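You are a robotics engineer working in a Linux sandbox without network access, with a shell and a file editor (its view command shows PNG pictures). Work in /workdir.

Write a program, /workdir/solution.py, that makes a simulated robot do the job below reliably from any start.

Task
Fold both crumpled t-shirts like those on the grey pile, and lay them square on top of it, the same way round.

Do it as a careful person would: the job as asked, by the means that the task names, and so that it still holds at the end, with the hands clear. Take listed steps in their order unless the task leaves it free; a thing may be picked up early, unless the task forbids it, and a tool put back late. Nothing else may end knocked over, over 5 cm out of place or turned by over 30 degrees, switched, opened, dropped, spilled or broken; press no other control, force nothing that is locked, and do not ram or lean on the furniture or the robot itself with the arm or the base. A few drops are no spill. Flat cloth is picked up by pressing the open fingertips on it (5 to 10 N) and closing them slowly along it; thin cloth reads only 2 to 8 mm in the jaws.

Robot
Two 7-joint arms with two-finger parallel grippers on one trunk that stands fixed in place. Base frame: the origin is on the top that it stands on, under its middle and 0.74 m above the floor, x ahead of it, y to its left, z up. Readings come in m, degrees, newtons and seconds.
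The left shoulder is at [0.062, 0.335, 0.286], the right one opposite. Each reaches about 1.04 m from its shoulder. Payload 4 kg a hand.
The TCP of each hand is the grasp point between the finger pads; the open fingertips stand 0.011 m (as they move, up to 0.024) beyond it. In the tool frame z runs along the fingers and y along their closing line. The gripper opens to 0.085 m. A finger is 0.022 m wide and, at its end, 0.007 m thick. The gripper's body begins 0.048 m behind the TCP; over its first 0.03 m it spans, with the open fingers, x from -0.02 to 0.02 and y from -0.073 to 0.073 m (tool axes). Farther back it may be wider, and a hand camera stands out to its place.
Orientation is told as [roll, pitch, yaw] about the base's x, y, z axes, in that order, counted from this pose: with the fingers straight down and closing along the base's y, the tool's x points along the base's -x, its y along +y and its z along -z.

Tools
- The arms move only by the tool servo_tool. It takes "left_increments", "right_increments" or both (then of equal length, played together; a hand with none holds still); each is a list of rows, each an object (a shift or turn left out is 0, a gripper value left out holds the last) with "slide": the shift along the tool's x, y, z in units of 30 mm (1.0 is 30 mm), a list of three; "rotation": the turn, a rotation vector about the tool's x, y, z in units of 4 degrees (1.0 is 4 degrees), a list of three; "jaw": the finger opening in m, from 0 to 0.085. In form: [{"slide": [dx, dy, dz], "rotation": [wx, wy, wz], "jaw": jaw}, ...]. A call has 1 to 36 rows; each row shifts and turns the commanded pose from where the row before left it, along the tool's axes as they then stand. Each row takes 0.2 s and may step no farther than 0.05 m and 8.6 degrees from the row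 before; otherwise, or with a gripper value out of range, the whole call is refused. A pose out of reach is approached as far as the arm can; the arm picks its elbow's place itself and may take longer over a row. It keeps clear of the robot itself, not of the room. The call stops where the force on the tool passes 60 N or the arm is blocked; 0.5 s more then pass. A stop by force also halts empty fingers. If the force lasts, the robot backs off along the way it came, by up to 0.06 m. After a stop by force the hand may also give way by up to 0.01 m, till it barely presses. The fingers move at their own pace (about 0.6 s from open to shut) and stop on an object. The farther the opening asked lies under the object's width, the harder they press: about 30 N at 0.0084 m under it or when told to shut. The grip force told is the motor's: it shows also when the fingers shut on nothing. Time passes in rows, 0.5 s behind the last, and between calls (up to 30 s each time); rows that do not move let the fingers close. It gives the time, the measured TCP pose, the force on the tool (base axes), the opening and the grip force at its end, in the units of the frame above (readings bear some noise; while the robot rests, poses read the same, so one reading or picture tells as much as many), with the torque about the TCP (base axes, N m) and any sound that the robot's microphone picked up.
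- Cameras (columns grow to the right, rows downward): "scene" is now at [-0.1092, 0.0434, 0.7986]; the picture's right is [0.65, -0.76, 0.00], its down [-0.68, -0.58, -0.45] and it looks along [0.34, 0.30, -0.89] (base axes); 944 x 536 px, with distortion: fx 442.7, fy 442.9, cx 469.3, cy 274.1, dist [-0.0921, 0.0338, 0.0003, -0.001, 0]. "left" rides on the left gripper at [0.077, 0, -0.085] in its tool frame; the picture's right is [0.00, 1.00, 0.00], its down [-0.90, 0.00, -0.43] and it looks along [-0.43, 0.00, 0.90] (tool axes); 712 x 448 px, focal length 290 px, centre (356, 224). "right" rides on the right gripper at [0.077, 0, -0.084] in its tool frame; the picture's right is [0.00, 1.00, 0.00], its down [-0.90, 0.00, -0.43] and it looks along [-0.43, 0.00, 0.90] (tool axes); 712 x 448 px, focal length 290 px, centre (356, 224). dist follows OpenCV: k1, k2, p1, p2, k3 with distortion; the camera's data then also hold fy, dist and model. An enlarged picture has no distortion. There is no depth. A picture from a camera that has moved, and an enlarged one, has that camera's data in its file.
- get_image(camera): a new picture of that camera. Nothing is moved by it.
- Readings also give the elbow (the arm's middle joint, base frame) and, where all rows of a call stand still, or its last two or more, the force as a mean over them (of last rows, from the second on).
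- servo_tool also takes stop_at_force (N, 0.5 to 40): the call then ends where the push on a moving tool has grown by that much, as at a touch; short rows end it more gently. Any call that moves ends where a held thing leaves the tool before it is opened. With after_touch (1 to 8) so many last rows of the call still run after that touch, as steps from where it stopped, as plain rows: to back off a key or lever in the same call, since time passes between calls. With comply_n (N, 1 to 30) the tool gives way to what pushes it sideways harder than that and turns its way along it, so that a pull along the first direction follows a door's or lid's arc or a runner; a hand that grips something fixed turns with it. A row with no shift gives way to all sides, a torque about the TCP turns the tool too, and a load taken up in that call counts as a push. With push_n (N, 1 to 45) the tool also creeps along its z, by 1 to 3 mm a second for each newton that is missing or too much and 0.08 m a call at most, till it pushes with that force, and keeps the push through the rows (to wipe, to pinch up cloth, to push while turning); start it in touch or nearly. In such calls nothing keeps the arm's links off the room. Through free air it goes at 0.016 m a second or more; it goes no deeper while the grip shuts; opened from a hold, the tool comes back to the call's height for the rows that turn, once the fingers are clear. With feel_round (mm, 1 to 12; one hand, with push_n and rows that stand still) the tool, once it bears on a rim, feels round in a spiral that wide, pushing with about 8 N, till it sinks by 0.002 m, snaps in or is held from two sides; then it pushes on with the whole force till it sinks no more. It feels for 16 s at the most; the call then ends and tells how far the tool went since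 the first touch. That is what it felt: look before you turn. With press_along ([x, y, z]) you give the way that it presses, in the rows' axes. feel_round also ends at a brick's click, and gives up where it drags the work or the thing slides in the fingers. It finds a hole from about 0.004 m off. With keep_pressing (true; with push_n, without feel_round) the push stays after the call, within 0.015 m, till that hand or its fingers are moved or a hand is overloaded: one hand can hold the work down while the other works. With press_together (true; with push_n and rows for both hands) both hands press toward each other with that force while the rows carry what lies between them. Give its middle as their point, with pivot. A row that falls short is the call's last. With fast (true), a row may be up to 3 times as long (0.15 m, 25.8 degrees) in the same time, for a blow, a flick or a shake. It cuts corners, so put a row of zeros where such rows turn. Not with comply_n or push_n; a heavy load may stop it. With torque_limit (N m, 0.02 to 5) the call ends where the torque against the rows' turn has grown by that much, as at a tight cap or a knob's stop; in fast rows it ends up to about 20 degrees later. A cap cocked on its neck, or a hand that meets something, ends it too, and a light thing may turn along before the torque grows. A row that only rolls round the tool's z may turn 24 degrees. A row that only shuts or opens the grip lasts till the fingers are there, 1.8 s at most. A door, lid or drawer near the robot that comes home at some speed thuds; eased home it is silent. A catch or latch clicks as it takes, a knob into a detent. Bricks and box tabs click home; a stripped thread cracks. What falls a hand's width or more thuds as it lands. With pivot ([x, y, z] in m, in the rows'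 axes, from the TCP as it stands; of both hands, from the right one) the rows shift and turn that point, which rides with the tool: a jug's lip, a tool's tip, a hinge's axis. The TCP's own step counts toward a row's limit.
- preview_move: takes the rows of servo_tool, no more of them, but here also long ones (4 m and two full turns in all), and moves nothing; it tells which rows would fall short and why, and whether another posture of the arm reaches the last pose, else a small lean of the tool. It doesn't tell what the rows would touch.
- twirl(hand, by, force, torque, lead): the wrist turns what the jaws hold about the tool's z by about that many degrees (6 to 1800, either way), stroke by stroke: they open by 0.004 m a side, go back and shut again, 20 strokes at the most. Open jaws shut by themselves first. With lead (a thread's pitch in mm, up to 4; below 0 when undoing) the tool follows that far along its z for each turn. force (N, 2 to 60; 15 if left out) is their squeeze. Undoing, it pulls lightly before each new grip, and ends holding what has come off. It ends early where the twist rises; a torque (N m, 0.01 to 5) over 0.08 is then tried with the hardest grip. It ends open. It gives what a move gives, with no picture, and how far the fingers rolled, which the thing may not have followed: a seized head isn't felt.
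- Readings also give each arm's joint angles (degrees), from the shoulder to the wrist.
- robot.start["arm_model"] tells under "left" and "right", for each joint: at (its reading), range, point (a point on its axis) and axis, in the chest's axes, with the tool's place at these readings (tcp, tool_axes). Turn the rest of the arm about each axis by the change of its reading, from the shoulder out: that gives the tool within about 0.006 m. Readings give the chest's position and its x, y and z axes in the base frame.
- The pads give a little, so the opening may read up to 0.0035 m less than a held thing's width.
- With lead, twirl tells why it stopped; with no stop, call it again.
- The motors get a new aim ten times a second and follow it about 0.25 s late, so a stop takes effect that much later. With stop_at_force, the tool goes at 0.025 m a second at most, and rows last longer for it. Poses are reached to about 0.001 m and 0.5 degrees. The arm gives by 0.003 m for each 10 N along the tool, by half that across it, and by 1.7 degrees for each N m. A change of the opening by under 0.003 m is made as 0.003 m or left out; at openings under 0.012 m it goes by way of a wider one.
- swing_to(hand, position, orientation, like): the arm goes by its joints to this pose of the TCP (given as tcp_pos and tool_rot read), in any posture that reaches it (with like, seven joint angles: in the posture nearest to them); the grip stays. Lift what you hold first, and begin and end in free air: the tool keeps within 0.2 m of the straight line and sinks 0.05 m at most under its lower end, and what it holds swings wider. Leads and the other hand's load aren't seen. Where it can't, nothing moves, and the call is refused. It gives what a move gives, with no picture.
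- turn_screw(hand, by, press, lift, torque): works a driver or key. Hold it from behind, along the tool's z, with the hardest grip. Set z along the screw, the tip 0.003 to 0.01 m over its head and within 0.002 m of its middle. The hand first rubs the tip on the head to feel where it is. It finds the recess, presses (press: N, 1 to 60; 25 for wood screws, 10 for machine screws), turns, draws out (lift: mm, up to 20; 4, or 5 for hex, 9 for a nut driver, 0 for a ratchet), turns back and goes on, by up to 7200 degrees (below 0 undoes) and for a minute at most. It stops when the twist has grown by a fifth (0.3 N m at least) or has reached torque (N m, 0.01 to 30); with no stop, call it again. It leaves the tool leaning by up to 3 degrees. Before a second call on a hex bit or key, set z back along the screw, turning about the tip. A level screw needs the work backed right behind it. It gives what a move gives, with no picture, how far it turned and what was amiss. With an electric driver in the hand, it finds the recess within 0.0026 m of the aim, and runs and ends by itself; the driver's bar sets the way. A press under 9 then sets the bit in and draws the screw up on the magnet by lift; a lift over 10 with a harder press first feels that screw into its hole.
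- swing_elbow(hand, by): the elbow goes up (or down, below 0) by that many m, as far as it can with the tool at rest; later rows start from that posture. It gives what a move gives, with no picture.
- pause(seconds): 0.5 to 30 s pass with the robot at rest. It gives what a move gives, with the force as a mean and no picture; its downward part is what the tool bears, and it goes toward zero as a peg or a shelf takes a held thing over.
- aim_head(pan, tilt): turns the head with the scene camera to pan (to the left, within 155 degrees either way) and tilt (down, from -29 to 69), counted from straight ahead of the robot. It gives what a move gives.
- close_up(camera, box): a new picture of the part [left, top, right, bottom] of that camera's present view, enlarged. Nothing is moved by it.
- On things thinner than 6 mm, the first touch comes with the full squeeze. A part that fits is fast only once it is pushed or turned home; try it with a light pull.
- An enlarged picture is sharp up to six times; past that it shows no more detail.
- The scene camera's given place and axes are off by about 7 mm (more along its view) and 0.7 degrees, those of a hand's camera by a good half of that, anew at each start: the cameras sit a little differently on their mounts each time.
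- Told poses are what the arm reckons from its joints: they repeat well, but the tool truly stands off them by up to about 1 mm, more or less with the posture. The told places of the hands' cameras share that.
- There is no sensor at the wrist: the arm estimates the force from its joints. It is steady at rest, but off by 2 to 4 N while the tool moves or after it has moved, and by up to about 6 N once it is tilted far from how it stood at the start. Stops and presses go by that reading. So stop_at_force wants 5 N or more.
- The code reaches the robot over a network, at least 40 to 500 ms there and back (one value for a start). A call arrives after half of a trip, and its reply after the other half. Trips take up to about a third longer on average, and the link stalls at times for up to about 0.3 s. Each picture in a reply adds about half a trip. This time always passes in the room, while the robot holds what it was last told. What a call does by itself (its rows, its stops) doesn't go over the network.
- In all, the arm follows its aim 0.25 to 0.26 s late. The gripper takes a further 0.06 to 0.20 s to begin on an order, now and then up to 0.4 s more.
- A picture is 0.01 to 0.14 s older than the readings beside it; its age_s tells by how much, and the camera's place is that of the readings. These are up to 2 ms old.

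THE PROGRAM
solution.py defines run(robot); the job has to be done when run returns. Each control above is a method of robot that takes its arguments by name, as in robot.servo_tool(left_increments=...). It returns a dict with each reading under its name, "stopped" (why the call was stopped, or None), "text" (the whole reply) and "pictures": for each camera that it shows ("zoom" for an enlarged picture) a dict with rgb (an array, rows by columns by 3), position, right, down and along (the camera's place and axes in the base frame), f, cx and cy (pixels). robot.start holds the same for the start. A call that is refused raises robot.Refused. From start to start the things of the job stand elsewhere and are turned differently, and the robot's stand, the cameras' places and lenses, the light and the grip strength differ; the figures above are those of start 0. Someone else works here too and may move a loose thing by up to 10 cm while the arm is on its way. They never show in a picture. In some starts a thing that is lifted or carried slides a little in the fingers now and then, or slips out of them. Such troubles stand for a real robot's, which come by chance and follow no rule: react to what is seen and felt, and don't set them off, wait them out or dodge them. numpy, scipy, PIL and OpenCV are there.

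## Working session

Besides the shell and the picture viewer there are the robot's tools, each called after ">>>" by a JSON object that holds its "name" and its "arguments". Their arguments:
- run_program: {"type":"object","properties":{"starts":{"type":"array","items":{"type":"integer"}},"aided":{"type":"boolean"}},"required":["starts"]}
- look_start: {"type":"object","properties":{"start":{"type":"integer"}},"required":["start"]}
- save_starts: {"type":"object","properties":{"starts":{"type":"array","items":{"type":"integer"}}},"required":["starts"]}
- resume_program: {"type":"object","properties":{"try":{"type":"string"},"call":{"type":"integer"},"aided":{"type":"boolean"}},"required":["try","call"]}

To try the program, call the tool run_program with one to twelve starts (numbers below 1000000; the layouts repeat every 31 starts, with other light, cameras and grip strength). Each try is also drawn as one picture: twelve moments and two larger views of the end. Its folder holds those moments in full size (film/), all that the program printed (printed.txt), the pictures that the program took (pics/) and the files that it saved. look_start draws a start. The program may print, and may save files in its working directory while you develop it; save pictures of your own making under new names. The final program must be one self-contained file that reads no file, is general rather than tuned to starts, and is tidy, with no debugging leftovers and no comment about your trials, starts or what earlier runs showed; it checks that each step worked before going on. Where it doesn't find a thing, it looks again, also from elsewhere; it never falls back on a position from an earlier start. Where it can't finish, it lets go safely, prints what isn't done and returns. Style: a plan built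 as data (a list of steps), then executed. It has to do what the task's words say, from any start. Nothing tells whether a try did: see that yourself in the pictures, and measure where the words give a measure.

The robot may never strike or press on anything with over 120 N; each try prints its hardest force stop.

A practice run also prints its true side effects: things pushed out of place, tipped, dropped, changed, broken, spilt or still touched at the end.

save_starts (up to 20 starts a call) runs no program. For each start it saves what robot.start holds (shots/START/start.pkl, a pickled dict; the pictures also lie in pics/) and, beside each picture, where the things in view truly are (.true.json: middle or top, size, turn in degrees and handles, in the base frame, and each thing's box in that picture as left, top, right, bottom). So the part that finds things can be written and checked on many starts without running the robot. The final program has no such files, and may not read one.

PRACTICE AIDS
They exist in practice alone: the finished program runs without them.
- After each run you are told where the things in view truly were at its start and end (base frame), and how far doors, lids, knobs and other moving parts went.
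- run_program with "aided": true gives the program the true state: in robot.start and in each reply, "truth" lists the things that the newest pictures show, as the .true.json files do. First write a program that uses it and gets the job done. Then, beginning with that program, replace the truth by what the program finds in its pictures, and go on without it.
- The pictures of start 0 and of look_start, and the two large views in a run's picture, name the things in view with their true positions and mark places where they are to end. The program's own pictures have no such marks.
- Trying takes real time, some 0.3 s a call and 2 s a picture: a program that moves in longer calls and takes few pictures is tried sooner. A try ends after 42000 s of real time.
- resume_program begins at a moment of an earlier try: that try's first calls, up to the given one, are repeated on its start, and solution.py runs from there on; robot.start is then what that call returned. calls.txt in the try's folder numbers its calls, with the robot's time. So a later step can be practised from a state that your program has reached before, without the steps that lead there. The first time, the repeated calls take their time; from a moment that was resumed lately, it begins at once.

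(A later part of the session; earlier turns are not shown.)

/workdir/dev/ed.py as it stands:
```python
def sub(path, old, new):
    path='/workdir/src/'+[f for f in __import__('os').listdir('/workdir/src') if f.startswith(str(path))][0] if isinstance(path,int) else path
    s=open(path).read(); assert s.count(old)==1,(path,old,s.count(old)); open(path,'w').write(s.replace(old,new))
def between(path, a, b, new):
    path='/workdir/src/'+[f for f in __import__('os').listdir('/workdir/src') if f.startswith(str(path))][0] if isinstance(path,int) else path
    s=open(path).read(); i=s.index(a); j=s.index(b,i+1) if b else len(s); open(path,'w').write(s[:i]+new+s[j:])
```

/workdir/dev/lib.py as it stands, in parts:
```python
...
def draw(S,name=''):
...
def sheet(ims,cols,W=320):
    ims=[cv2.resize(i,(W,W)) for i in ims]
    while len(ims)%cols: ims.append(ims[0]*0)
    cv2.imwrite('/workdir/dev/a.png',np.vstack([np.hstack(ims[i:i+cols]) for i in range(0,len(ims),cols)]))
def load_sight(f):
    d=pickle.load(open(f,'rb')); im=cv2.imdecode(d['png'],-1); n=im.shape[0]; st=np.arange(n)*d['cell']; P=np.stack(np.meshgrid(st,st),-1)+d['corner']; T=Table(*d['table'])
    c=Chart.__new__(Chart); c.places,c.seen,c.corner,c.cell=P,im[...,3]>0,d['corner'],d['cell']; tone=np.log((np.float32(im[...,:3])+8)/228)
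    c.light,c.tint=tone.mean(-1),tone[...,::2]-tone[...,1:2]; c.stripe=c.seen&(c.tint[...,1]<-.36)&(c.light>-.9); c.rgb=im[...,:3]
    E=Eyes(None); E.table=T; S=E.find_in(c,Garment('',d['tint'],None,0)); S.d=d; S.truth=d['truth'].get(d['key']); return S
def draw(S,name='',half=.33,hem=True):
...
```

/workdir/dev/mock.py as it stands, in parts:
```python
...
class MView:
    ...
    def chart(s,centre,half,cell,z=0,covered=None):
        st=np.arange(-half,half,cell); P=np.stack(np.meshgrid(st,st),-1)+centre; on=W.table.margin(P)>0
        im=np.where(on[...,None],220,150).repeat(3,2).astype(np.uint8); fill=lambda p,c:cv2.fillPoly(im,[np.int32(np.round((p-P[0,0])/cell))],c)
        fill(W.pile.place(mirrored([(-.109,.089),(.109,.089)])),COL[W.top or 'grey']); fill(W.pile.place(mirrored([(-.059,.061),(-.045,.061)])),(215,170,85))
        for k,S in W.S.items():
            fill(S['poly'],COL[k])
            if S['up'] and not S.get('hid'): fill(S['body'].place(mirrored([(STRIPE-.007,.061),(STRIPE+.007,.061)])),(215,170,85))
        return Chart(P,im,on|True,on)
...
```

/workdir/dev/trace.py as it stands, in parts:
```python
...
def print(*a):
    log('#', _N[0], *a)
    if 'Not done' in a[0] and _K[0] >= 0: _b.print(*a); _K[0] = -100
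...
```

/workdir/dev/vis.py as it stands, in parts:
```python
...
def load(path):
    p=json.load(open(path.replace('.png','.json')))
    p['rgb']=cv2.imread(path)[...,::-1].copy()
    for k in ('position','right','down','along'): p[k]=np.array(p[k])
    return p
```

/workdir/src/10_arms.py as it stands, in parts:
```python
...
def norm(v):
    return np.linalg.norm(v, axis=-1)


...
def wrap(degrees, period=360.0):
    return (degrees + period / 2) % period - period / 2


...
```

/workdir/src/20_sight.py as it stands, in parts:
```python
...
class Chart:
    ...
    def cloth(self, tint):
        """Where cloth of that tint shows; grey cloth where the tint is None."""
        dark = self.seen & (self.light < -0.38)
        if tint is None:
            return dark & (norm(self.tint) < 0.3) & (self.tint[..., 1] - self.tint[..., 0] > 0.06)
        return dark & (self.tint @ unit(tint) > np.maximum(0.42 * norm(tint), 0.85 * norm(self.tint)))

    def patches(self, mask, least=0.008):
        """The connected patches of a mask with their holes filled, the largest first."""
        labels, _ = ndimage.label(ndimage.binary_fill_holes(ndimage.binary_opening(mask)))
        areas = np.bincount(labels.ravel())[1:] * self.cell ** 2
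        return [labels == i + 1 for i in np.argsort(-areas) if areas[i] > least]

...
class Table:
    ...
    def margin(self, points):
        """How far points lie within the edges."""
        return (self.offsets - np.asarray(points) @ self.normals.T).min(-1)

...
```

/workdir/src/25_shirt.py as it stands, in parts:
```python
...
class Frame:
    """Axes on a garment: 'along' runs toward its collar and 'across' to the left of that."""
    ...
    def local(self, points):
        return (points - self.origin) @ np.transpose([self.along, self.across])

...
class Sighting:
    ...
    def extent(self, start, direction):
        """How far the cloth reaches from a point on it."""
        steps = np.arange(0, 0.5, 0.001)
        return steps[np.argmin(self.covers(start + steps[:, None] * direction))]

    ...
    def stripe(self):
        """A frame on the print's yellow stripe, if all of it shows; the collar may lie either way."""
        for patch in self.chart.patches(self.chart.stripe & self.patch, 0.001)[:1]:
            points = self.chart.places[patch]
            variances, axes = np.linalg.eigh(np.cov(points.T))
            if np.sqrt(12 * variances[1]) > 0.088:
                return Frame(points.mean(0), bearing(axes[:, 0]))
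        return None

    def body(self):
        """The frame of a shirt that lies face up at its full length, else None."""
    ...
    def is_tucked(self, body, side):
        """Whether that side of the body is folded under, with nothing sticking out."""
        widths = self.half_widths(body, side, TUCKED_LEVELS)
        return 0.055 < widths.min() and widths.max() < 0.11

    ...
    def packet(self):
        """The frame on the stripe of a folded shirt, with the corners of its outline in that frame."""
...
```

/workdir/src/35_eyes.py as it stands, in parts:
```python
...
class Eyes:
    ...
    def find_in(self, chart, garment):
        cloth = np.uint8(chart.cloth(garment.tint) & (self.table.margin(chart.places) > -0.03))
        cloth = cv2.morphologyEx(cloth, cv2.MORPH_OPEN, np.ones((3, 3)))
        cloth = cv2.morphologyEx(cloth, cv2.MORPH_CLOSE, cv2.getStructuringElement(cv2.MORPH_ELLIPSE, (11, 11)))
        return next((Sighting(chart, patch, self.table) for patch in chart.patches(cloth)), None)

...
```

View /workdir/dev/a.png

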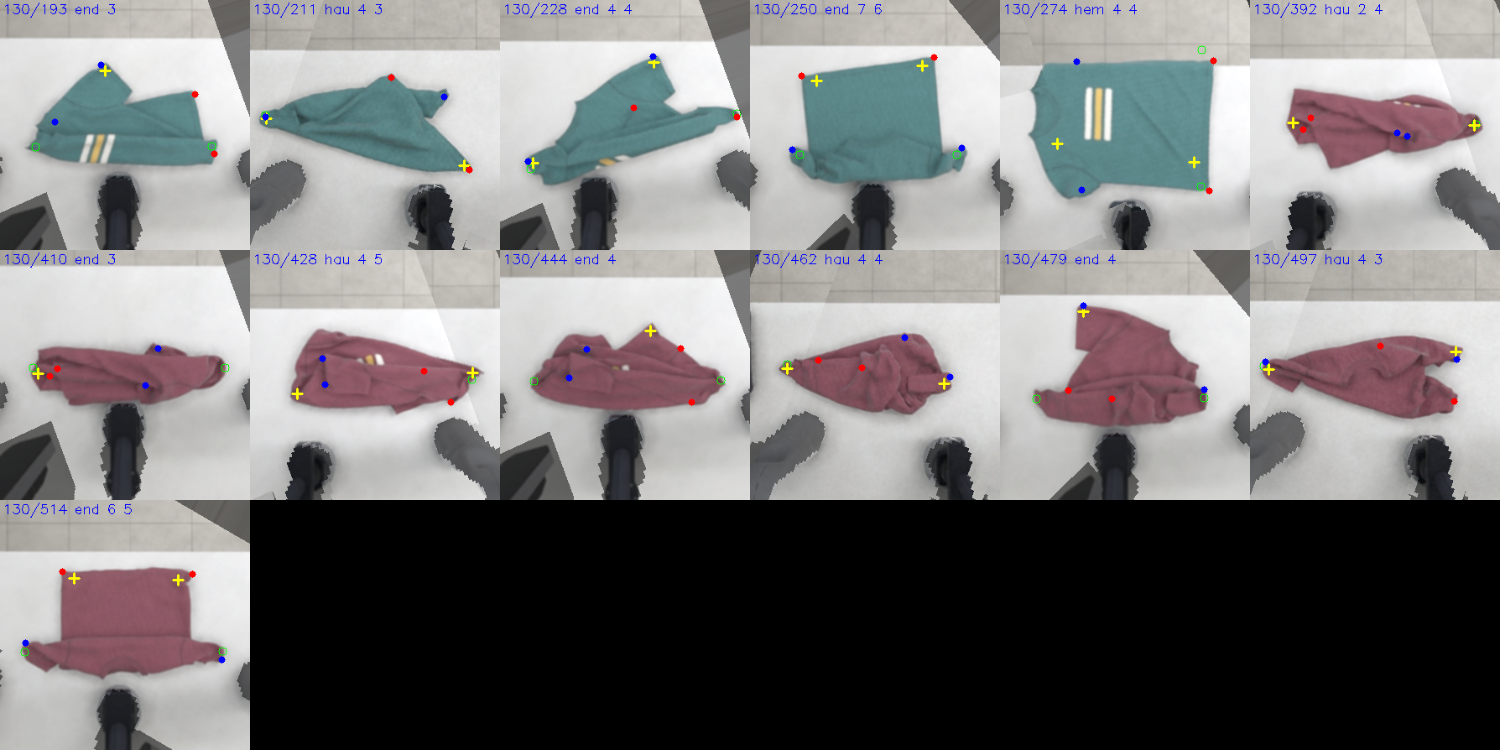

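```bash
cd /workdir && export OMP_NUM_THREADS=1 && cat dev/t37.py; python3 dev/t37.py 041_start130:150:186 041_start84:378:388| cut -c1-120; sed -n '/^# 167 r/,/^# 183/p' runs/041_start130/log.txt | grep servo | cut -c1-220
```

```text
exec(open('/workdir/dev/lib.py').read())
ims=[]
for spec in sys.argv[1:]:
  g,lo,hi=spec.split(':')
  for f in sorted(glob.glob(f'/workdir/runs/{g}/s*.pkl')):
    n=int(f[-8:-4])
    if not int(lo)<=n<=int(hi): continue
    S=load_sight(f); B=S.body(); s=f"{g[9:]}/{n} {S.d['by'][:6]}"
    if S.d['key']=='fol': continue
    if B:
        site=Site(S.table); print(s,B.origin,round(B.collar),'open',[bool(S.is_open(B,x)) for x in(-1,1)],'tucked',[bool(S.is_tucked(B,x)) for x in(-1,1)],'cost',round(tucking_cost(B,site),1),vars(drawn_in(B,inner_side(B,S.table),S.table)),'margin',[S.table.margin(S.fold_grips(B,x)) for x in(-1,1)],round(S.table.offsets[0],3))
    ims.append(draw(S,s,.3))
sheet(ims,7,260)
130/151 tuck_s [ 0.228 -0.186] 84 open [True, True] tucked [False, False] cost 1.5 {'origin': array([ 0.229, -0.186]), '
130/167 tuck_s [ 0.216 -0.182] 84 open [True, False] tucked [False, True] cost 1.7 {'origin': array([ 0.216, -0.182]), '
84/378 tuck_s [ 0.211 -0.194] 90 open [False, False] tucked [True, True] cost 2.5 {'origin': array([ 0.211, -0.194]), 'c
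[169] servo_t r12/6313 t574.1  l1: [0.5  0.33 0.3 ] F[-1 -2  0] w0.0301 q[ 1 18  2 82  0 80  1] r1: [ 0.5  -0.33  0.3 ] F[ 0  1 -1] w0.0301 q[ 0 18  0 82  0 80  0]
[175] servo_t r15/6398 t584.3  l4: [0.334 0.158 0.028] F[0 0 0] w0.0301 q[ 34  30   0 128   5  23  58] r4: [ 0.301 -0.16   0.028] F[ 1  1 -1] w0.0301 q[ 37  28   0 132   4  21  44]
[176] servo_t r201/6599 t593.7  l14: [0.333 0.158 0.024] F[ 2 -1  0] w0.0037 q[ 33  30  -1 128   5  23  57] r14: [ 0.302 -0.161  0.024] F[ 0  0 -2] w0.0037 q[ 36  29   0 133   4  20  44]
[177] servo_t r148/6747 t598.3  l19: [0.331 0.158 0.013] F[-1 -1  0] w0.0037 q[ 32  32  -2 128   7  21  55] r19: [ 0.3   -0.161  0.013] F[-1 -1  1] w0.0037 q[ 36  31  -2 132   9  20  38]
[178] servo_t r38/6786 t600.8  l7: [0.344 0.157 0.063] F[ 0 -1  0] w0.0257 q[ 30  25  -4 124   6  32  57] r7: [ 0.311 -0.162  0.063] F[ 0  0 -2] w0.0257 q[ 32  24  -4 128   8  32  41]
[179] servo_t r9/6795 t602.2  l3: [0.332 0.158 0.174] F[ 1 -3  0] w0.0257 q[ 27  11  -7 117   3  53  60] r3: [ 0.3   -0.16   0.174] F[ 0 -1 -1] w0.0257 q[ 30   8  -8 120   3  53  44]
[181] servo_t r9/6832 t607.7  r1: [ 0.3   -0.16   0.173] F[ 0  0 -1] w0.0853 q[ 30   8  -8 120   3  53  44]
```

View /workdir/dev/a.png

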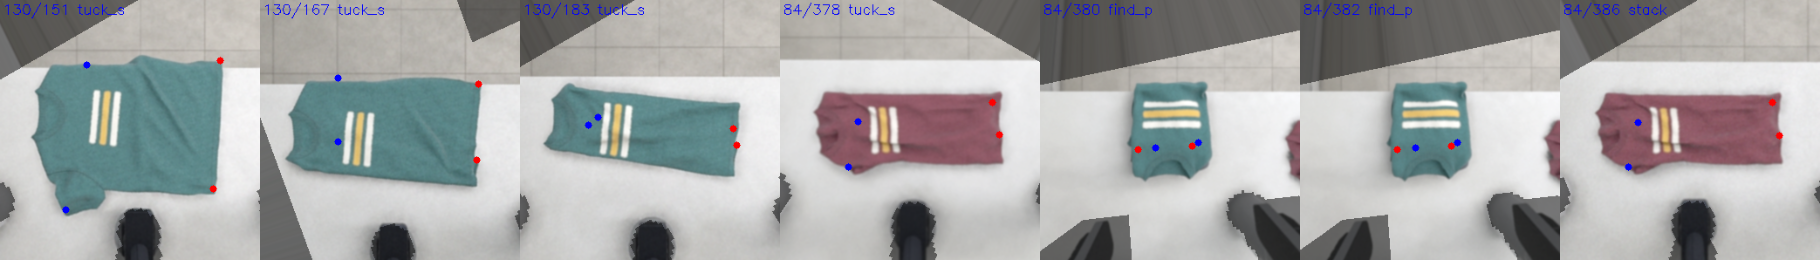

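```bash
cd /workdir && export OMP_NUM_THREADS=1 && sed -n 1,115p src/20_sight.py; cat > /tmp/g.py <<'EOF'
exec(open('/workdir/dev/lib.py').read())
for f in ('130/s0183','84/s0386','84/s0378'):
    S=load_sight(f'/workdir/runs/041_start{f}.pkl'); c=S.chart
    print(f,[(round(p.sum()*c.cell**2,5),np.sqrt(12*np.linalg.eigvalsh(np.cov(c.places[p].T)))) for p in c.patches(c.stripe&S.patch,1e-5)], S.stripe() and [S.extent(S.stripe().origin,s*S.stripe().along) for s in (1,-1)])
EOF
python3 /tmp/g.py
```

```text
# ------------------------------------------------------------------ pictures

TABLE_SIZE = np.array([0.8, 1.6])


def robot_balls(arms, but=None):
    """Balls (x, y, z, radius) that wrap the robot as it stands, but for one hand."""
    balls = [POST_BALLS[:-2] * [1, 1, 1, 0.9], STAND_BALLS]
    for hand in HANDS:
        tip, axes = arms.measured(hand)
        elbow = np.array(arms.readings[hand + "_elbow"])
        links = np.vstack([np.linspace(SHOULDER[hand], elbow, 14),
                           np.linspace(elbow, tip - WRIST_TO_TIP * axes[:, 2], 10)])
        balls.append(np.c_[links, np.full(len(links), 0.07)])
        if hand != but:
            balls.append(np.c_[tip + HAND_BALLS[:, :3] @ axes.T, np.full(len(HAND_BALLS), 0.075)])
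    return np.vstack(balls)


class View:
    """A picture with its camera, and the part of it that the robot leaves free."""

    def __init__(self, picture, camera, arms, table=None, offset=(0, 0, 0)):
        self.rgb, self.table = np.ascontiguousarray(picture["rgb"]), table
        self.axes = np.array([picture[name] for name in ("right", "down", "along")])
        self.place = picture["position"] + offset @ self.axes
        self.lens = np.array([[picture["f"], 0, picture["cx"]],
                              [0, picture.get("fy", picture["f"]), picture["cy"]], [0, 0, 1]])
        self.distortion = np.array(picture.get("dist", np.zeros(5)), float)
        self.free = np.ones(self.rgb.shape[:2], np.uint8)
        rows, columns = np.indices(self.free.shape)
        rays = self.rays(np.stack([columns, rows], -1)[2::4, 2::4])
        balls = robot_balls(arms, but=camera)
        offsets = balls[:, :3] - self.place
        hidden = (rays @ offsets.T > np.sqrt(excess(norm(offsets) ** 2 - balls[:, 3] ** 2))).any(-1)
        self.free[hidden[rows // 4, columns // 4]] = 0
        if camera in HANDS:
            across, down = (columns - picture["cx"]) / picture["f"], (rows - picture["cy"]) / picture["f"]
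            gap = arms.opening(camera) * 4 - 0.05
            self.free[(down > 0.16 + 0.5 * excess(np.abs(across) - 0.55)) & (np.abs(across) > gap)] = 0
            self.free[down > 0.58] = 0

    def rays(self, pixels):
        flat = cv2.undistortPoints(np.float64(pixels).reshape(-1, 1, 2), self.lens, self.distortion)[:, 0]
        return unit(np.c_[flat, np.ones(len(flat))] @ self.axes).reshape(np.shape(pixels)[:-1] + (3,))

    def chart(self, centre, half, cell, z=0.0, covered=None):
        """The level plane at height z as seen from straight above; 'covered' tells where cloth is expected."""
        steps = np.arange(-half, half, cell)
        places = np.stack(np.meshgrid(steps, steps), -1) + centre
        local = (np.dstack([places, np.full(places.shape[:2], z)]) - self.place) @ self.axes.T
        flat = local[..., :2] / np.maximum(local[..., 2:], 1e-3)
        square = np.minimum((flat ** 2).sum(-1, keepdims=True), 4)
        flat = flat * (1 + self.distortion[0] * square + self.distortion[1] * square ** 2)
        pixels = np.float32(flat * self.lens.diagonal()[:2] + self.lens[:2, 2])
        rgb = cv2.remap(self.rgb, pixels, None, cv2.INTER_LINEAR, borderMode=cv2.BORDER_REPLICATE)
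        seen = cv2.remap(self.free, pixels, None, cv2.INTER_NEAREST) > 0
        bare = seen & (self.table.margin(places) > 0) if self.table else seen
        return Chart(places, rgb, seen, bare & ~covered(places) if covered else bare)


class Chart:
    """A map of colours, told as lightness and tint against the bare table."""

    def __init__(self, places, rgb, seen, bare):
        self.places, self.seen = places, seen
        self.corner, self.cell = places[0, 0], places[0, 1, 0] - places[0, 0, 0]
        tone = np.log(cv2.GaussianBlur(np.float32(rgb), (0, 0), 0.8) + 8)
        if bare.any():
            known = tone[bare]
            tone -= np.median(known[known.sum(1) >= np.percentile(known.sum(1), 70)], axis=0)
        self.light, self.tint = tone.mean(-1), tone[..., ::2] - tone[..., 1:2]
        self.stripe = seen & (self.tint[..., 1] < -0.36) & (self.light > -0.9)

    def fill_from(self, chart):
        """Takes over from another chart of the same places what this one has not seen."""
        gap = ~self.seen
        for name in ("light", "tint", "stripe", "seen"):
            getattr(self, name)[gap] = getattr(chart, name)[gap]

    def cells(self, points):
        return (np.asarray(points) - self.corner) / self.cell

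    def sample(self, image, points):
        return ndimage.map_coordinates(np.float32(image), np.moveaxis(self.cells(points), -1, 0)[::-1],
                                       order=1, mode="nearest")

    def cloth(self, tint):
        """Where cloth of that tint shows; grey cloth where the tint is None."""
        dark = self.seen & (self.light < -0.38)
        if tint is None:
            return dark & (norm(self.tint) < 0.3) & (self.tint[..., 1] - self.tint[..., 0] > 0.06)
        return dark & (self.tint @ unit(tint) > np.maximum(0.42 * norm(tint), 0.85 * norm(self.tint)))

    def patches(self, mask, least=0.008):
        """The connected patches of a mask with their holes filled, the largest first."""
        labels, _ = ndimage.label(ndimage.binary_fill_holes(ndimage.binary_opening(mask)))
        areas = np.bincount(labels.ravel())[1:] * self.cell ** 2
        return [labels == i + 1 for i in np.argsort(-areas) if areas[i] > least]

    def outline(self, patch, step=0.004):
        """Evenly spaced points round a patch, anticlockwise."""
        ring = max(cv2.findContours(np.uint8(patch), cv2.RETR_EXTERNAL, cv2.CHAIN_APPROX_NONE)[0], key=len)
        ring = ndimage.gaussian_filter1d(np.float64(ring[::-1, 0]), 1, axis=0, mode="wrap")
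        return resampled(self.corner + ring * self.cell, step)


def resampled(ring, step):
    ring = np.vstack([ring, ring[:1]])
    along = np.r_[0, np.cumsum(norm(np.diff(ring, axis=0)))]
    return np.stack([np.interp(np.arange(0, along[-1], step), along, ring[:, i]) for i in (0, 1)], -1)


130/s0183 [] None
84/s0386 [(np.float64(0.00124), array([0.016, 0.077])), (np.float64(0.00025), array([0.014, 0.017]))] None
84/s0378 [(np.float64(0.00166), array([0.017, 0.099]))] [np.float64(0.263), np.float64(0.152)]
```

```bash
cd /workdir && export OMP_NUM_THREADS=1 && grep -n -A12 "def load_sight" dev/lib.py; cat > dev/t42.py <<'EOF'
exec(open('/workdir/dev/lib.py').read())
R={}
for f in sorted(glob.glob('/workdir/runs/04[01]*/s*.pkl')+glob.glob('/workdir/runs/039*/s*.pkl'))[int(sys.argv[2])::2]:
    S=load_sight(f)
    if S is None: continue
    st=S.stripe(); B=S.body()
    R[f]=(S.patch.sum()*4e-6,st and (*st.origin,st.collar),B and [bool(S.is_tucked(B,x)) for x in(-1,1)],S.d['by'])
pickle.dump(R,open(f'/tmp/{sys.argv[1]}{sys.argv[2]}.pk','wb'))
EOF
(python3 dev/t42.py old 0 & python3 dev/t42.py old 1; wait)
cat > /tmp/e1.py <<'EOF'
exec(open('dev/ed.py').read())
sub(35,"np.uint8(chart.cloth(garment.tint) & (self.table.margin(chart.places) > -0.03))","np.uint8((chart.cloth(garment.tint) | chart.stripe) & (self.table.margin(chart.places) > -0.03))")
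sub(25,"self.chart.patches(self.chart.stripe & self.patch, 0.001)[:1]:","self.chart.patches(ndimage.binary_closing(self.chart.stripe, np.ones((7, 7))) & self.patch, 0.001):")
EOF
python3 /tmp/e1.py; (python3 dev/t42.py new 0 & python3 dev/t42.py new 1; wait); cat > dev/t43.py <<'EOF'
exec(open('/workdir/dev/lib.py').read())
O,N=({**pickle.load(open(f'/tmp/{k}0.pk','rb')),**pickle.load(open(f'/tmp/{k}1.pk','rb'))} for k in('old','new'))
print(len(O),len(N)); ims=[]
for f in sorted(O):
    o,n=O[f],N[f]
    if abs(o[0]-n[0])>.0004 or (o[1] is None)!=(n[1] is None) or o[2]!=n[2] or o[1] and (norm(np.subtract(o[1][:2],n[1][:2]))>.002 or abs(wrap(o[1][2]-n[1][2],180))>1):
        print(f[14:-4],o[3],round(n[0]-o[0],4),o[1] and np.round(o[1],3),n[1] and np.round(n[1],3),o[2],n[2]); ims.append(draw(load_sight(f),f[14:-4],.3))
sheet(ims[:21],7,220)
EOF
python3 dev/t43.py | head -30
```

```text
37:def load_sight(f):
38-    d=pickle.load(open(f,'rb')); im=cv2.imdecode(d['png'],-1); n=im.shape[0]; st=np.arange(n)*d['cell']; P=np.stack(np.meshgrid(st,st),-1)+d['corner']; T=Table(*d['table'])
39-    c=Chart.__new__(Chart); c.places,c.seen,c.corner,c.cell=P,im[...,3]>0,d['corner'],d['cell']; tone=np.log((np.float32(im[...,:3])+8)/228)
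40-    c.light,c.tint=tone.mean(-1),tone[...,::2]-tone[...,1:2]; c.stripe=c.seen&(c.tint[...,1]<-.36)&(c.light>-.9); c.rgb=im[...,:3]
41-    E=Eyes(None); E.table=T; S=E.find_in(c,Garment('',d['tint'],None,0)); S.d=d; S.truth=d['truth'].get(d['key']); return S
42-def draw(S,name='',half=.33,hem=True):
43-    c=S.chart; im=np.uint8(255*(c.rgb[...,::-1]/255.)**.7); im[~c.seen]//=2; im=np.ascontiguousarray(im)
44-    P=lambda p:tuple(np.round(c.cells(p)).astype(int).tolist())
45-    h=None
46-    if h: cv2.line(im,P(h[0].place((0,-h[1]))),P(h[0].place((0,h[1]))),(0,255,0),1)
47-    if S.truth and 'own_corners' in S.truth and hem:
48-        for i,t in enumerate(S.truth['own_corners']): cv2.circle(im,P(t[:2]),4,(0,0,255) if i<2 else (255,0,0),-1)
49-    x,y=P(S.middle); r=int(half/c.cell); im=cv2.copyMakeBorder(im,r,r,r,r,0)[y:y+2*r,x:x+2*r]
1061 1061
039_start68/s0085 spread 0.0039 None [  0.18    0.192 174.359] None None
039_start69/s0070 spread 0.0052 None [  0.13    0.181 175.53 ] None None
039_start75/s0122 spread 0.0004 None None None None
040_start131/s0051 make_room 0.0043 None [ -0.225   0.519 -76.329] None [False, True]
040_start131/s0070 spread 0.0033 None [  0.134   0.191 176.476] None None
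040_start131/s0092 spread 0.0052 None [  0.098   0.023 176.252] None None
040_start131/s0183 make_room 0.0032 None [ -0.225   0.522 -75.4  ] None [False, True]
040_start131/s0203 spread 0.0008 None None None None
040_start131/s0225 spread 0.0011 None None None None
040_start131/s0569 spread 0.0011 None [   0.086    0.028 -169.692] None None
040_start34/s0471 spread 0.0011 None None None None
040_start35/s0247 spread 0.0004 None None None None
040_start41/s0068 spread 0.0047 None [   0.193    0.196 -178.814] None None
040_start41/s0086 spread 0.0043 None [  0.105   0.011 176.36 ] None None
040_start41/s0628 spread 0.0005 None None None None
040_start53/s0070 spread 0.0047 None [  0.187   0.234 178.398] None None
040_start53/s0300 spread 0.0006 None None None None
040_start53/s0318 spread 0.0016 None None None None
040_start53/s0334 spread 0.0054 None [   0.207   -0.116 -100.009] None None
040_start53/s0352 spread 0.0026 None None None None
040_start53/s0386 spread 0.0004 None None None None
040_start53/s0424 spread 0.0021 None [  0.161   0.166 150.349] None None
040_start53/s0442 spread 0.0006 None None None None
040_start53/s0575 spread 0.0018 None None None None
040_start53/s0595 spread 0.0008 None None None None
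040_start53/s0612 spread 0.0019 None None None None
040_start57/s0277 spread 0.0018 None None None None
040_start57/s0391 spread 0.0004 None None None None
040_start99/s0071 spread 0.0047 None [   0.238    0.154 -179.409] None None
```

```bash
cd /workdir && export OMP_NUM_THREADS=1 && python3 dev/t43.py | grep -v "None None$" | cut -c1-170; python3 dev/t43.py | grep -v " spread \| make_room "| cut -c1-170
```

```text
1061 1061
040_start131/s0051 make_room 0.0043 None [ -0.225   0.519 -76.329] None [False, True]
040_start131/s0183 make_room 0.0032 None [ -0.225   0.522 -75.4  ] None [False, True]
041_start130/s0183 tuck_sides 0.0052 None [  0.247   0.083 -95.359] None [True, True]
041_start130/s0193 spread 0.0042 None [  0.249   0.083 -95.636] None [True, True]
041_start162/s0049 make_room 0.0 None [ -0.238   0.519 -71.444] None [False, False]
041_start162/s0250 spread 0.0 None [ -0.237   0.523 -70.135] None [False, False]
041_start84/s0386 stack 0.0 None [  0.21    0.065 -85.694] None [True, True]
041_start84/s0390 spread 0.0 None [  0.209   0.065 -85.241] None [True, True]
041_start91/s0349 tuck_sides 0.0 [   0.276    0.031 -151.804] [   0.274    0.036 -152.112] [True, True] [True, True]
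041_start91/s0358 stack 0.0 [   0.277    0.03  -151.788] [   0.275    0.035 -152.188] [True, True] [True, True]
1061 1061
041_start130/s0183 tuck_sides 0.0052 None [  0.247   0.083 -95.359] None [True, True]
041_start84/s0386 stack 0.0 None [  0.21    0.065 -85.694] None [True, True]
041_start91/s0349 tuck_sides 0.0 [   0.276    0.031 -151.804] [   0.274    0.036 -152.112] [True, True] [True, True]
041_start91/s0358 stack 0.0 [   0.277    0.03  -151.788] [   0.275    0.035 -152.188] [True, True] [True, True]
```

View /workdir/dev/a.png

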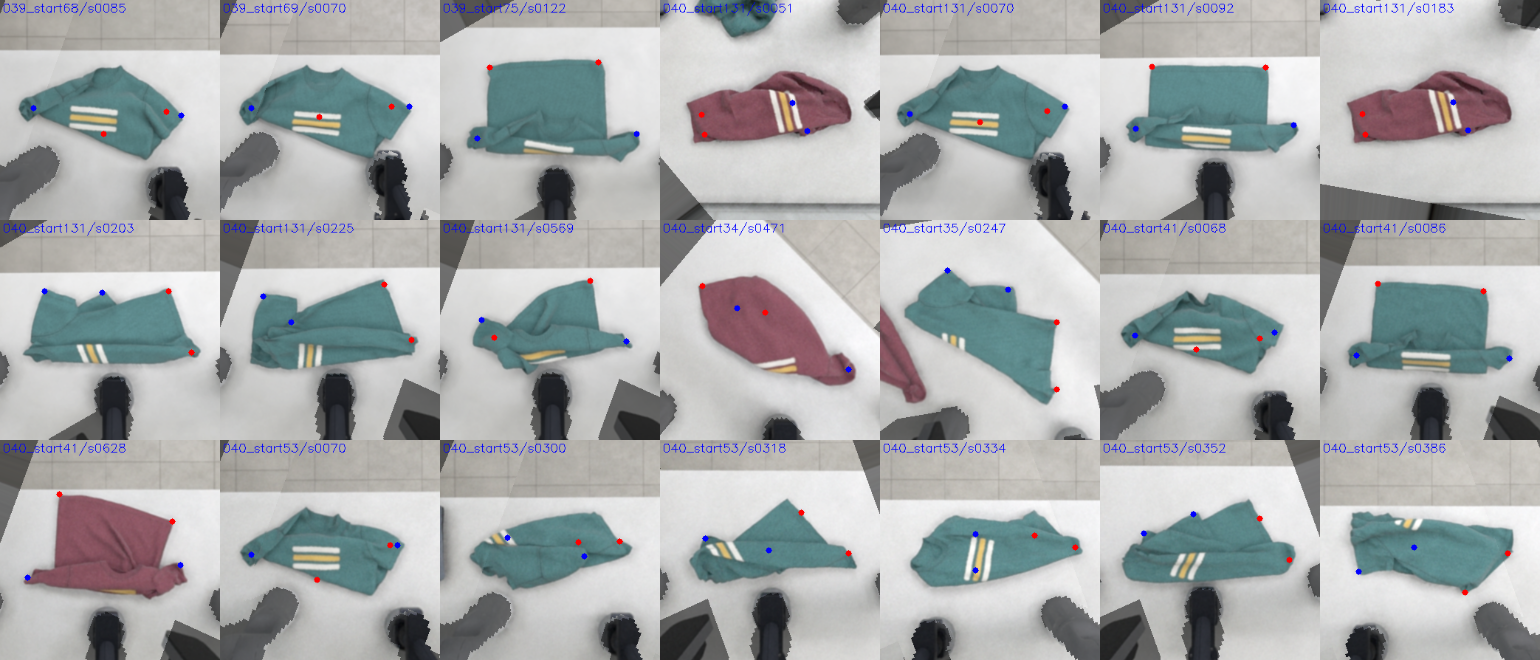

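```bash
cd /workdir && export OMP_NUM_THREADS=1 && cat dev/t6.py; python3 dev/t6.py '041*' | cut -c1-260
```

```text
exec(open('/workdir/dev/lib.py').read())
import re; ims=[]
I=lambda v:' '.join('%3d'%round(x) for x in v)
def slen(S):
    p=S.chart.places[S.chart.stripe&S.patch]; return np.sqrt(12*np.linalg.eigvalsh(np.cov(p.T))[1])*1000 if len(p)>9 else 0
for d in [f for g in sys.argv[1:] for f in sorted(glob.glob('/workdir/runs/'+g))]:
    L=open(d+'/log.txt').read(); fs=sorted(glob.glob(d+'/s*.pkl'))
    for m in re.finditer(r'^# (\d+) r\d+ stack \[\(',L,re.M):
      n=int(m[1]); v=re.findall(r'^# V (.*)',L[:m.start()],re.M)[-1:]
      for f in [f for f in fs if int(f[-8:-4])>n+8][:1]:
        S=load_sight(f); T=S.truth
        S0=next(s for s in (load_sight(g) for g in fs[::-1] if int(g[-8:-4])<=n) if s.d['key']==S.d['key']); B=S0.body(); lv=(.03,.1,.192,.262,.33,.36)
        if B is None or S.stripe() is None: print(d.split('start')[1],n,'?'); continue
        w0=(S0.half_widths(B,1,lv)+S0.half_widths(B,-1,lv))*1000
        F,lo,hi=S.packet(); o=F.local(S.outline)*1000; rect=cv2.minAreaRect(np.float32(o))[1]
        w=[np.ptp(o[np.abs(o[:,0]-a)<4,1]) if (np.abs(o[:,0]-a)<4).any() else 0 for a in(-40,0,40,80,110)]
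        s=f"{d.split('start')[1]:>3}/{n} {''.join(v)} strip {I(w0)} s{slen(S0):.0f} | pack {I(w)} s{slen(S):.0f} rect {I(sorted(rect))} fill {cv2.contourArea(np.float32(o))/np.prod(rect):.2f}"
        if T and 'fol' in S.d['truth']:
            G=S.d['truth'].get('top',S.d['truth']['fol']); P=Frame(np.array(G['centre'][:2]),G['yaw']+90); o=P.local(S.outline)*1000
            s+=f" x {I([o[:,0].min(),o[:,0].max()])} y {I([o[:,1].min(),o[:,1].max()])} a{wrap(F.collar-P.collar):.0f} z{T['top_z']*1000:.0f}"
        print(s); ims+=[draw(S0,s[:20],.25,False),draw(S,s[:20],.17,False)]
sheet(ims,8,230)
106/263  strip 183 171 161 155 155 153 s108 | pack 164 172 178 186 186 s122 rect 188 225 fill 0.88 x -120 107 y -91  97 a1 z82
106/475  strip 167 163 156 155 158 158 s102 | pack 161 165 180 181 172 s116 rect 184 221 fill 0.87 x -114 110 y -84 100 a4 z115
123/143  strip 161 166 161 153 154 157 s114 | pack 164 167 175 183 183 s123 rect 184 224 fill 0.90 x -120 105 y -92  92 a3 z81
123 302 ?
123 557 ?
123 753 ?
130/371  strip 155 154 154 153 155 157 s112 | pack 164 172 175 174 172 s117 rect 178 225 fill 0.89 x -111 114 y -91  91 a7 z84
162/231  strip 163 163 163 157 155 153 s115 | pack 170 175 191 193 191 s117 rect 195 219 fill 0.89 x -104 116 y -101  94 a5 z87
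162/479  strip 167 165 161 163 165 163 s118 | pack 171 186 194 188 176 s126 rect 194 205 fill 0.88 x -106 100 y -101  93 a6 z108
 45/204  strip 168 164 160 158 162 162 s111 | pack 160 166 174 178 170 s119 rect 180 217 fill 0.89 x -112 105 y -95  85 a1 z85
 45/322  strip 171 170 168 169 173 171 s114 | pack 165 173 184 186 174 s121 rect 189 204 fill 0.88 x -113  93 y -94  94 a1 z110
 52/182  strip 173 168 164 163 166 163 s114 | pack 171 183 188 198 193 s124 rect 198 222 fill 0.89 x -111 112 y -99  99 a-1 z82
 52/390  strip 171 172 166 161 158 154 s112 | pack 167 170 176 179 176 s116 rect 179 222 fill 0.90 x -117 107 y -95  84 a3 z108
 63/175  strip 173 171 169 167 171 169 s115 | pack 170 181 194 205 209 s126 rect 209 235 fill 0.85 x -116 120 y -110  99 a1 z78
 63/296  strip 175 172 169 163 163 158 s114 | pack 174 178 190 197 193 s126 rect 198 218 fill 0.89 x -109 111 y -108  89 a3 z102
 70/212  strip 166 164 157 153 159 157 s109 | pack 160 170 183 194 190 s119 rect 194 218 fill 0.86 x -113 104 y -93 101 a-0 z85
 70/407  strip 173 171 168 164 162 162 s113 | pack 173 184 199 201 189 s123 rect 207 210 fill 0.84 x -113 101 y -105 103 a3 z107
 74/194  strip 167 167 168 167 173 177 s110 | pack 173 181 198 211 213 s120 rect 216 226 fill 0.83 x -119 111 y -101 114 a4 z83
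 74/300  strip 165 171 171 167 165 159 s120 | pack 173 177 184 185 178 s125 rect 187 215 fill 0.91 x -115 101 y -94  93 a1 z99
 84/226  strip 168 163 155 158 183 145 s106 | pack 163 171 177 182 176 s126 rect 188 219 fill 0.87 x -111 108 y -99  90 a0 z87
 84/519  strip 164 163 157 156 157 157 s117 | pack 166 177 183 194 188 s128 rect 192 216 fill 0.87 x -116  99 y -93 100 a6 z107
 91/180  strip 173 173 171 165 161 157 s119 | pack 172 180 186 187 183 s127 rect 187 230 fill 0.90 x -112 118 y -94  95 a2 z83
 91/361  strip 179 178 166 159 166 165 s103 | pack 167 169 172 174 167 s125 rect 174 218 fill 0.91 x -111 109 y -85  93 a-4 z112
 98/193  strip 162 172 166 164 168 164 s114 | pack 168 182 194 205 207 s124 rect 208 227 fill 0.87 x -105 124 y -111  96 a3 z79
 98/352  strip 174 171 165 165 167 167 s111 | pack 172 182 189 188 181 s121 rect 193 222 fill 0.89 x -106 116 y -97  95 a1 z105
```

View /workdir/dev/a.png

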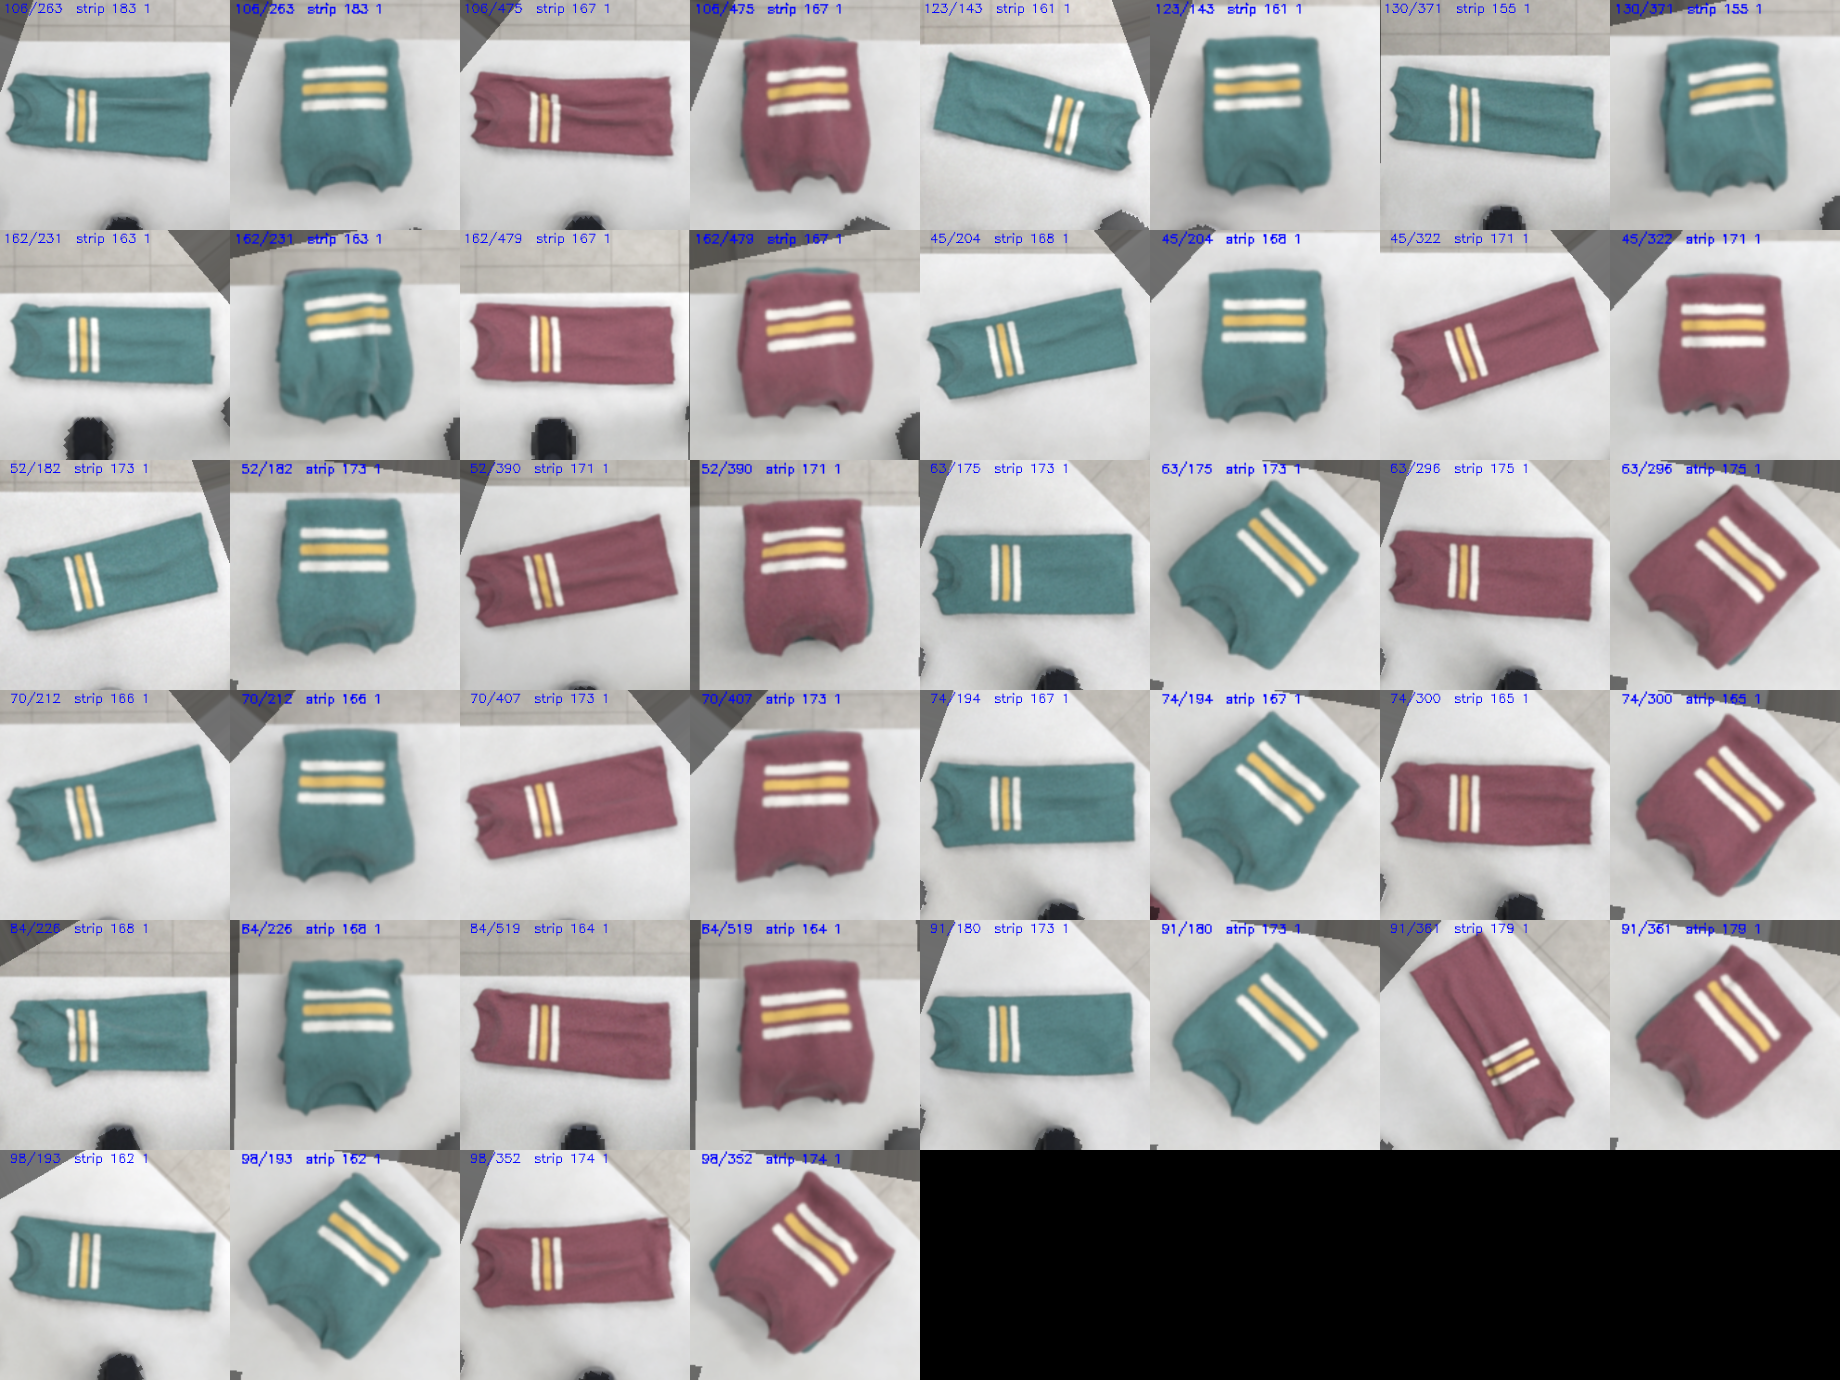

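```bash
cd /workdir && export OMP_NUM_THREADS=1 && cat > /tmp/g.py <<'EOF'
exec(open('/workdir/dev/lib.py').read())
for k,d in enumerate(sorted(glob.glob('/workdir/runs/041*'))):
    out=[]
    for f in sorted(glob.glob(d+'/s*.pkl')):
        by=pickle.load(open(f,'rb'))['by']
        if by=='measure_pile': S=load_sight(f); F,lo,hi=S.packet(); out.append(((hi-lo+.014)*1000).round())
        if by=='inspect':
            S=load_sight(f); T=S.truth
            if k==0 and len(out)==1: print(T)
            G=S.d['truth'].get('top',S.d['truth']['fol']); P=Frame(np.array(G['centre'][:2]),G['yaw']+90)
            out.append(f"{(np.ptp(P.local(S.outline),axis=0)*1000).round()} t{(np.ptp(P.local(np.array(T['corners'])[:,:2]),axis=0)*1000).round()}")
    print(d[-4:],*out)
EOF
python3 /tmp/g.py
```

```text
{'name': 'teal t-shirt', 'centre': [0.309, 0.451, 0.058], 'corners': [[0.193, 0.532, 0.056], [0.199, 0.37, 0.056], [0.407, 0.378, 0.059], [0.404, 0.539, 0.055]], 'top_z': 0.082, 'own_corners': [[0.214, 0.382, 0.045], [0.238, 0.488, 0.054], [0.258, 0.436, 0.063], [0.27, 0.436, 0.049]], 'lies_open': 0.27, 'neck': [0.201, 0.445, 0.047]}
t106 [231. 196.] [227. 188.] t[211. 165.] [224. 184.] t[213. 169.]
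t123 [227. 191.] [225. 184.] t[211. 173.]
t130 [228. 193.] [226. 181.] t[214. 172.]
t162 [228. 192.] [220. 196.] t[199. 172.] [206. 194.] t[209. 169.]
rt45 [225. 190.] [217. 180.] t[216. 165.] [206. 188.] t[204. 176.]
rt52 [231. 201.] [222. 198.] t[210. 190.] [223. 179.] t[212. 176.]
rt63 [231. 194.] [236. 209.] t[214. 205.] [220. 197.] t[211. 194.]
rt70 [227. 195.] [218. 194.] t[207. 195.] [214. 208.] t[214. 186.]
rt74 [230. 191.] [229. 214.] t[202. 205.] [216. 187.] t[199. 182.]
rt84 [229. 194.] [219. 189.] t[225. 166.] [215. 193.] t[214. 181.]
rt91 [229. 192.] [230. 189.] t[210. 178.] [220. 177.] t[206. 172.]
rt98 [231. 192.] [229. 208.] t[200. 209.] [222. 193.] t[204. 173.]
```

```bash
cd /workdir && export OMP_NUM_THREADS=1 && cat > /tmp/g.py <<'EOF'
exec(open('/workdir/dev/lib.py').read())
seen=set()
for k,d in enumerate(sorted(glob.glob('/workdir/runs/041*'))):
    out=[]
    for f in sorted(glob.glob(d+'/s*.pkl')):
        by=pickle.load(open(f,'rb'))['by']
        if by in('inspect','measure_pile'):
            S=load_sight(f); T=S.truth
            G=S.d['truth'].get('top',S.d['truth']['fol']); P=Frame(np.array(G['centre'][:2]),G['yaw']+90)
            if k in (0,6) and by!='inspect': print(G,S.d['truth']['fol'])
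            p=P.local(S.chart.places[S.patch])*1000
            out.append(f"{S.d['key']} {np.ptp(p,axis=0).round()} m{np.sqrt(12*p.var(0)).round()} c{p.mean(0).round()}"+(f" neck{P.local(T['neck'][:2])[0]*1000:.0f} z{np.mean(T['corners'],0)[2]*1000:.0f}" if by=='inspect' else ''))
    print(d[-4:],' | '.join(out).replace('.',''))
EOF
python3 /tmp/g.py
```

```text
{'name': 'folded grey t-shirt', 'centre': [0.229, 0.875, 0.031], 'size': [0.189, 0.229, 0.021], 'yaw': 91.0, 'tilt': 0, 'foot_top_z': [0.021, 0.042]} {'name': 'folded grey t-shirt', 'centre': [0.23, 0.883, 0.01], 'size': [0.189, 0.229, 0.021], 'yaw': 89.0, 'tilt': 0, 'foot_top_z': [-0.002, 0.022]}
t106 fol [216 182] m[206 174] c[-4 -0] | tea [227 188] m[212 177] c[-6  1] neck96 z56 | red [224 184] m[209 173] c[-4  7] neck101 z78
t123 fol [214 178] m[204 171] c[-6 -1] | tea [225 184] m[216 175] c[-8 -3] neck99 z54
t130 fol [216 179] m[204 172] c[-4 -1] | tea [226 182] m[211 170] c[-0  1] neck107 z56
t162 fol [214 178] m[204 172] c[-5  1] | tea [221 196] m[209 181] c[ 6 -3] neck111 z58 | red [207 195] m[192 183] c[-4 -4] neck98 z66
rt45 fol [212 178] m[201 170] c[-4 -0] | tea [218 180] m[207 171] c[-5 -4] neck100 z57 | red [206 188] m[194 178] c[-11   0] neck97 z73
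rt52 fol [216 186] m[206 177] c[-4 -3] | tea [222 198] m[210 186] c[-1 -2] neck104 z52 | red [223 180] m[210 175] c[-10  -7] neck88 z72
{'name': 'folded grey t-shirt', 'centre': [0.71, 0.457, 0.031], 'size': [0.189, 0.229, 0.021], 'yaw': 46.0, 'tilt': 0, 'foot_top_z': [0.021, 0.042]} {'name': 'folded grey t-shirt', 'centre': [0.716, 0.462, 0.01], 'size': [0.189, 0.229, 0.021], 'yaw': 44.0, 'tilt': 0, 'foot_top_z': [-0.002, 0.022]}
rt63 fol [216 182] m[206 173] c[-4 -1] | tea [236 209] m[221 191] c[ 4 -7] neck112 z56 | red [221 197] m[209 187] c[ 0 -8] neck105 z77
rt70 fol [214 180] m[204 173] c[-4 -2] | tea [218 194] m[207 179] c[-5  1] neck98 z52 | red [214 208] m[196 192] c[-9 -4] neck89 z78
rt74 fol [216 178] m[205 171] c[-7  1] | tea [230 214] m[213 192] c[-4  4] neck104 z53 | red [216 187] m[204 181] c[-10   1] neck97 z74
rt84 fol [214 180] m[204 173] c[-4 -1] | tea [220 190] m[208 174] c[-4 -4] neck102 z50 | red [215 193] m[202 181] c[-8 -0] neck93 z78
rt91 fol [216 178] m[205 172] c[-4  3] | tea [230 190] m[215 181] c[1 2] neck108 z49 | red [220 178] m[205 171] c[-3  4] neck97 z72
rt98 fol [217 179] m[206 172] c[3 2] | tea [230 208] m[217 192] c[11 -4] neck114 z52 | red [223 193] m[209 183] c[ 4 -0] neck110 z72
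```

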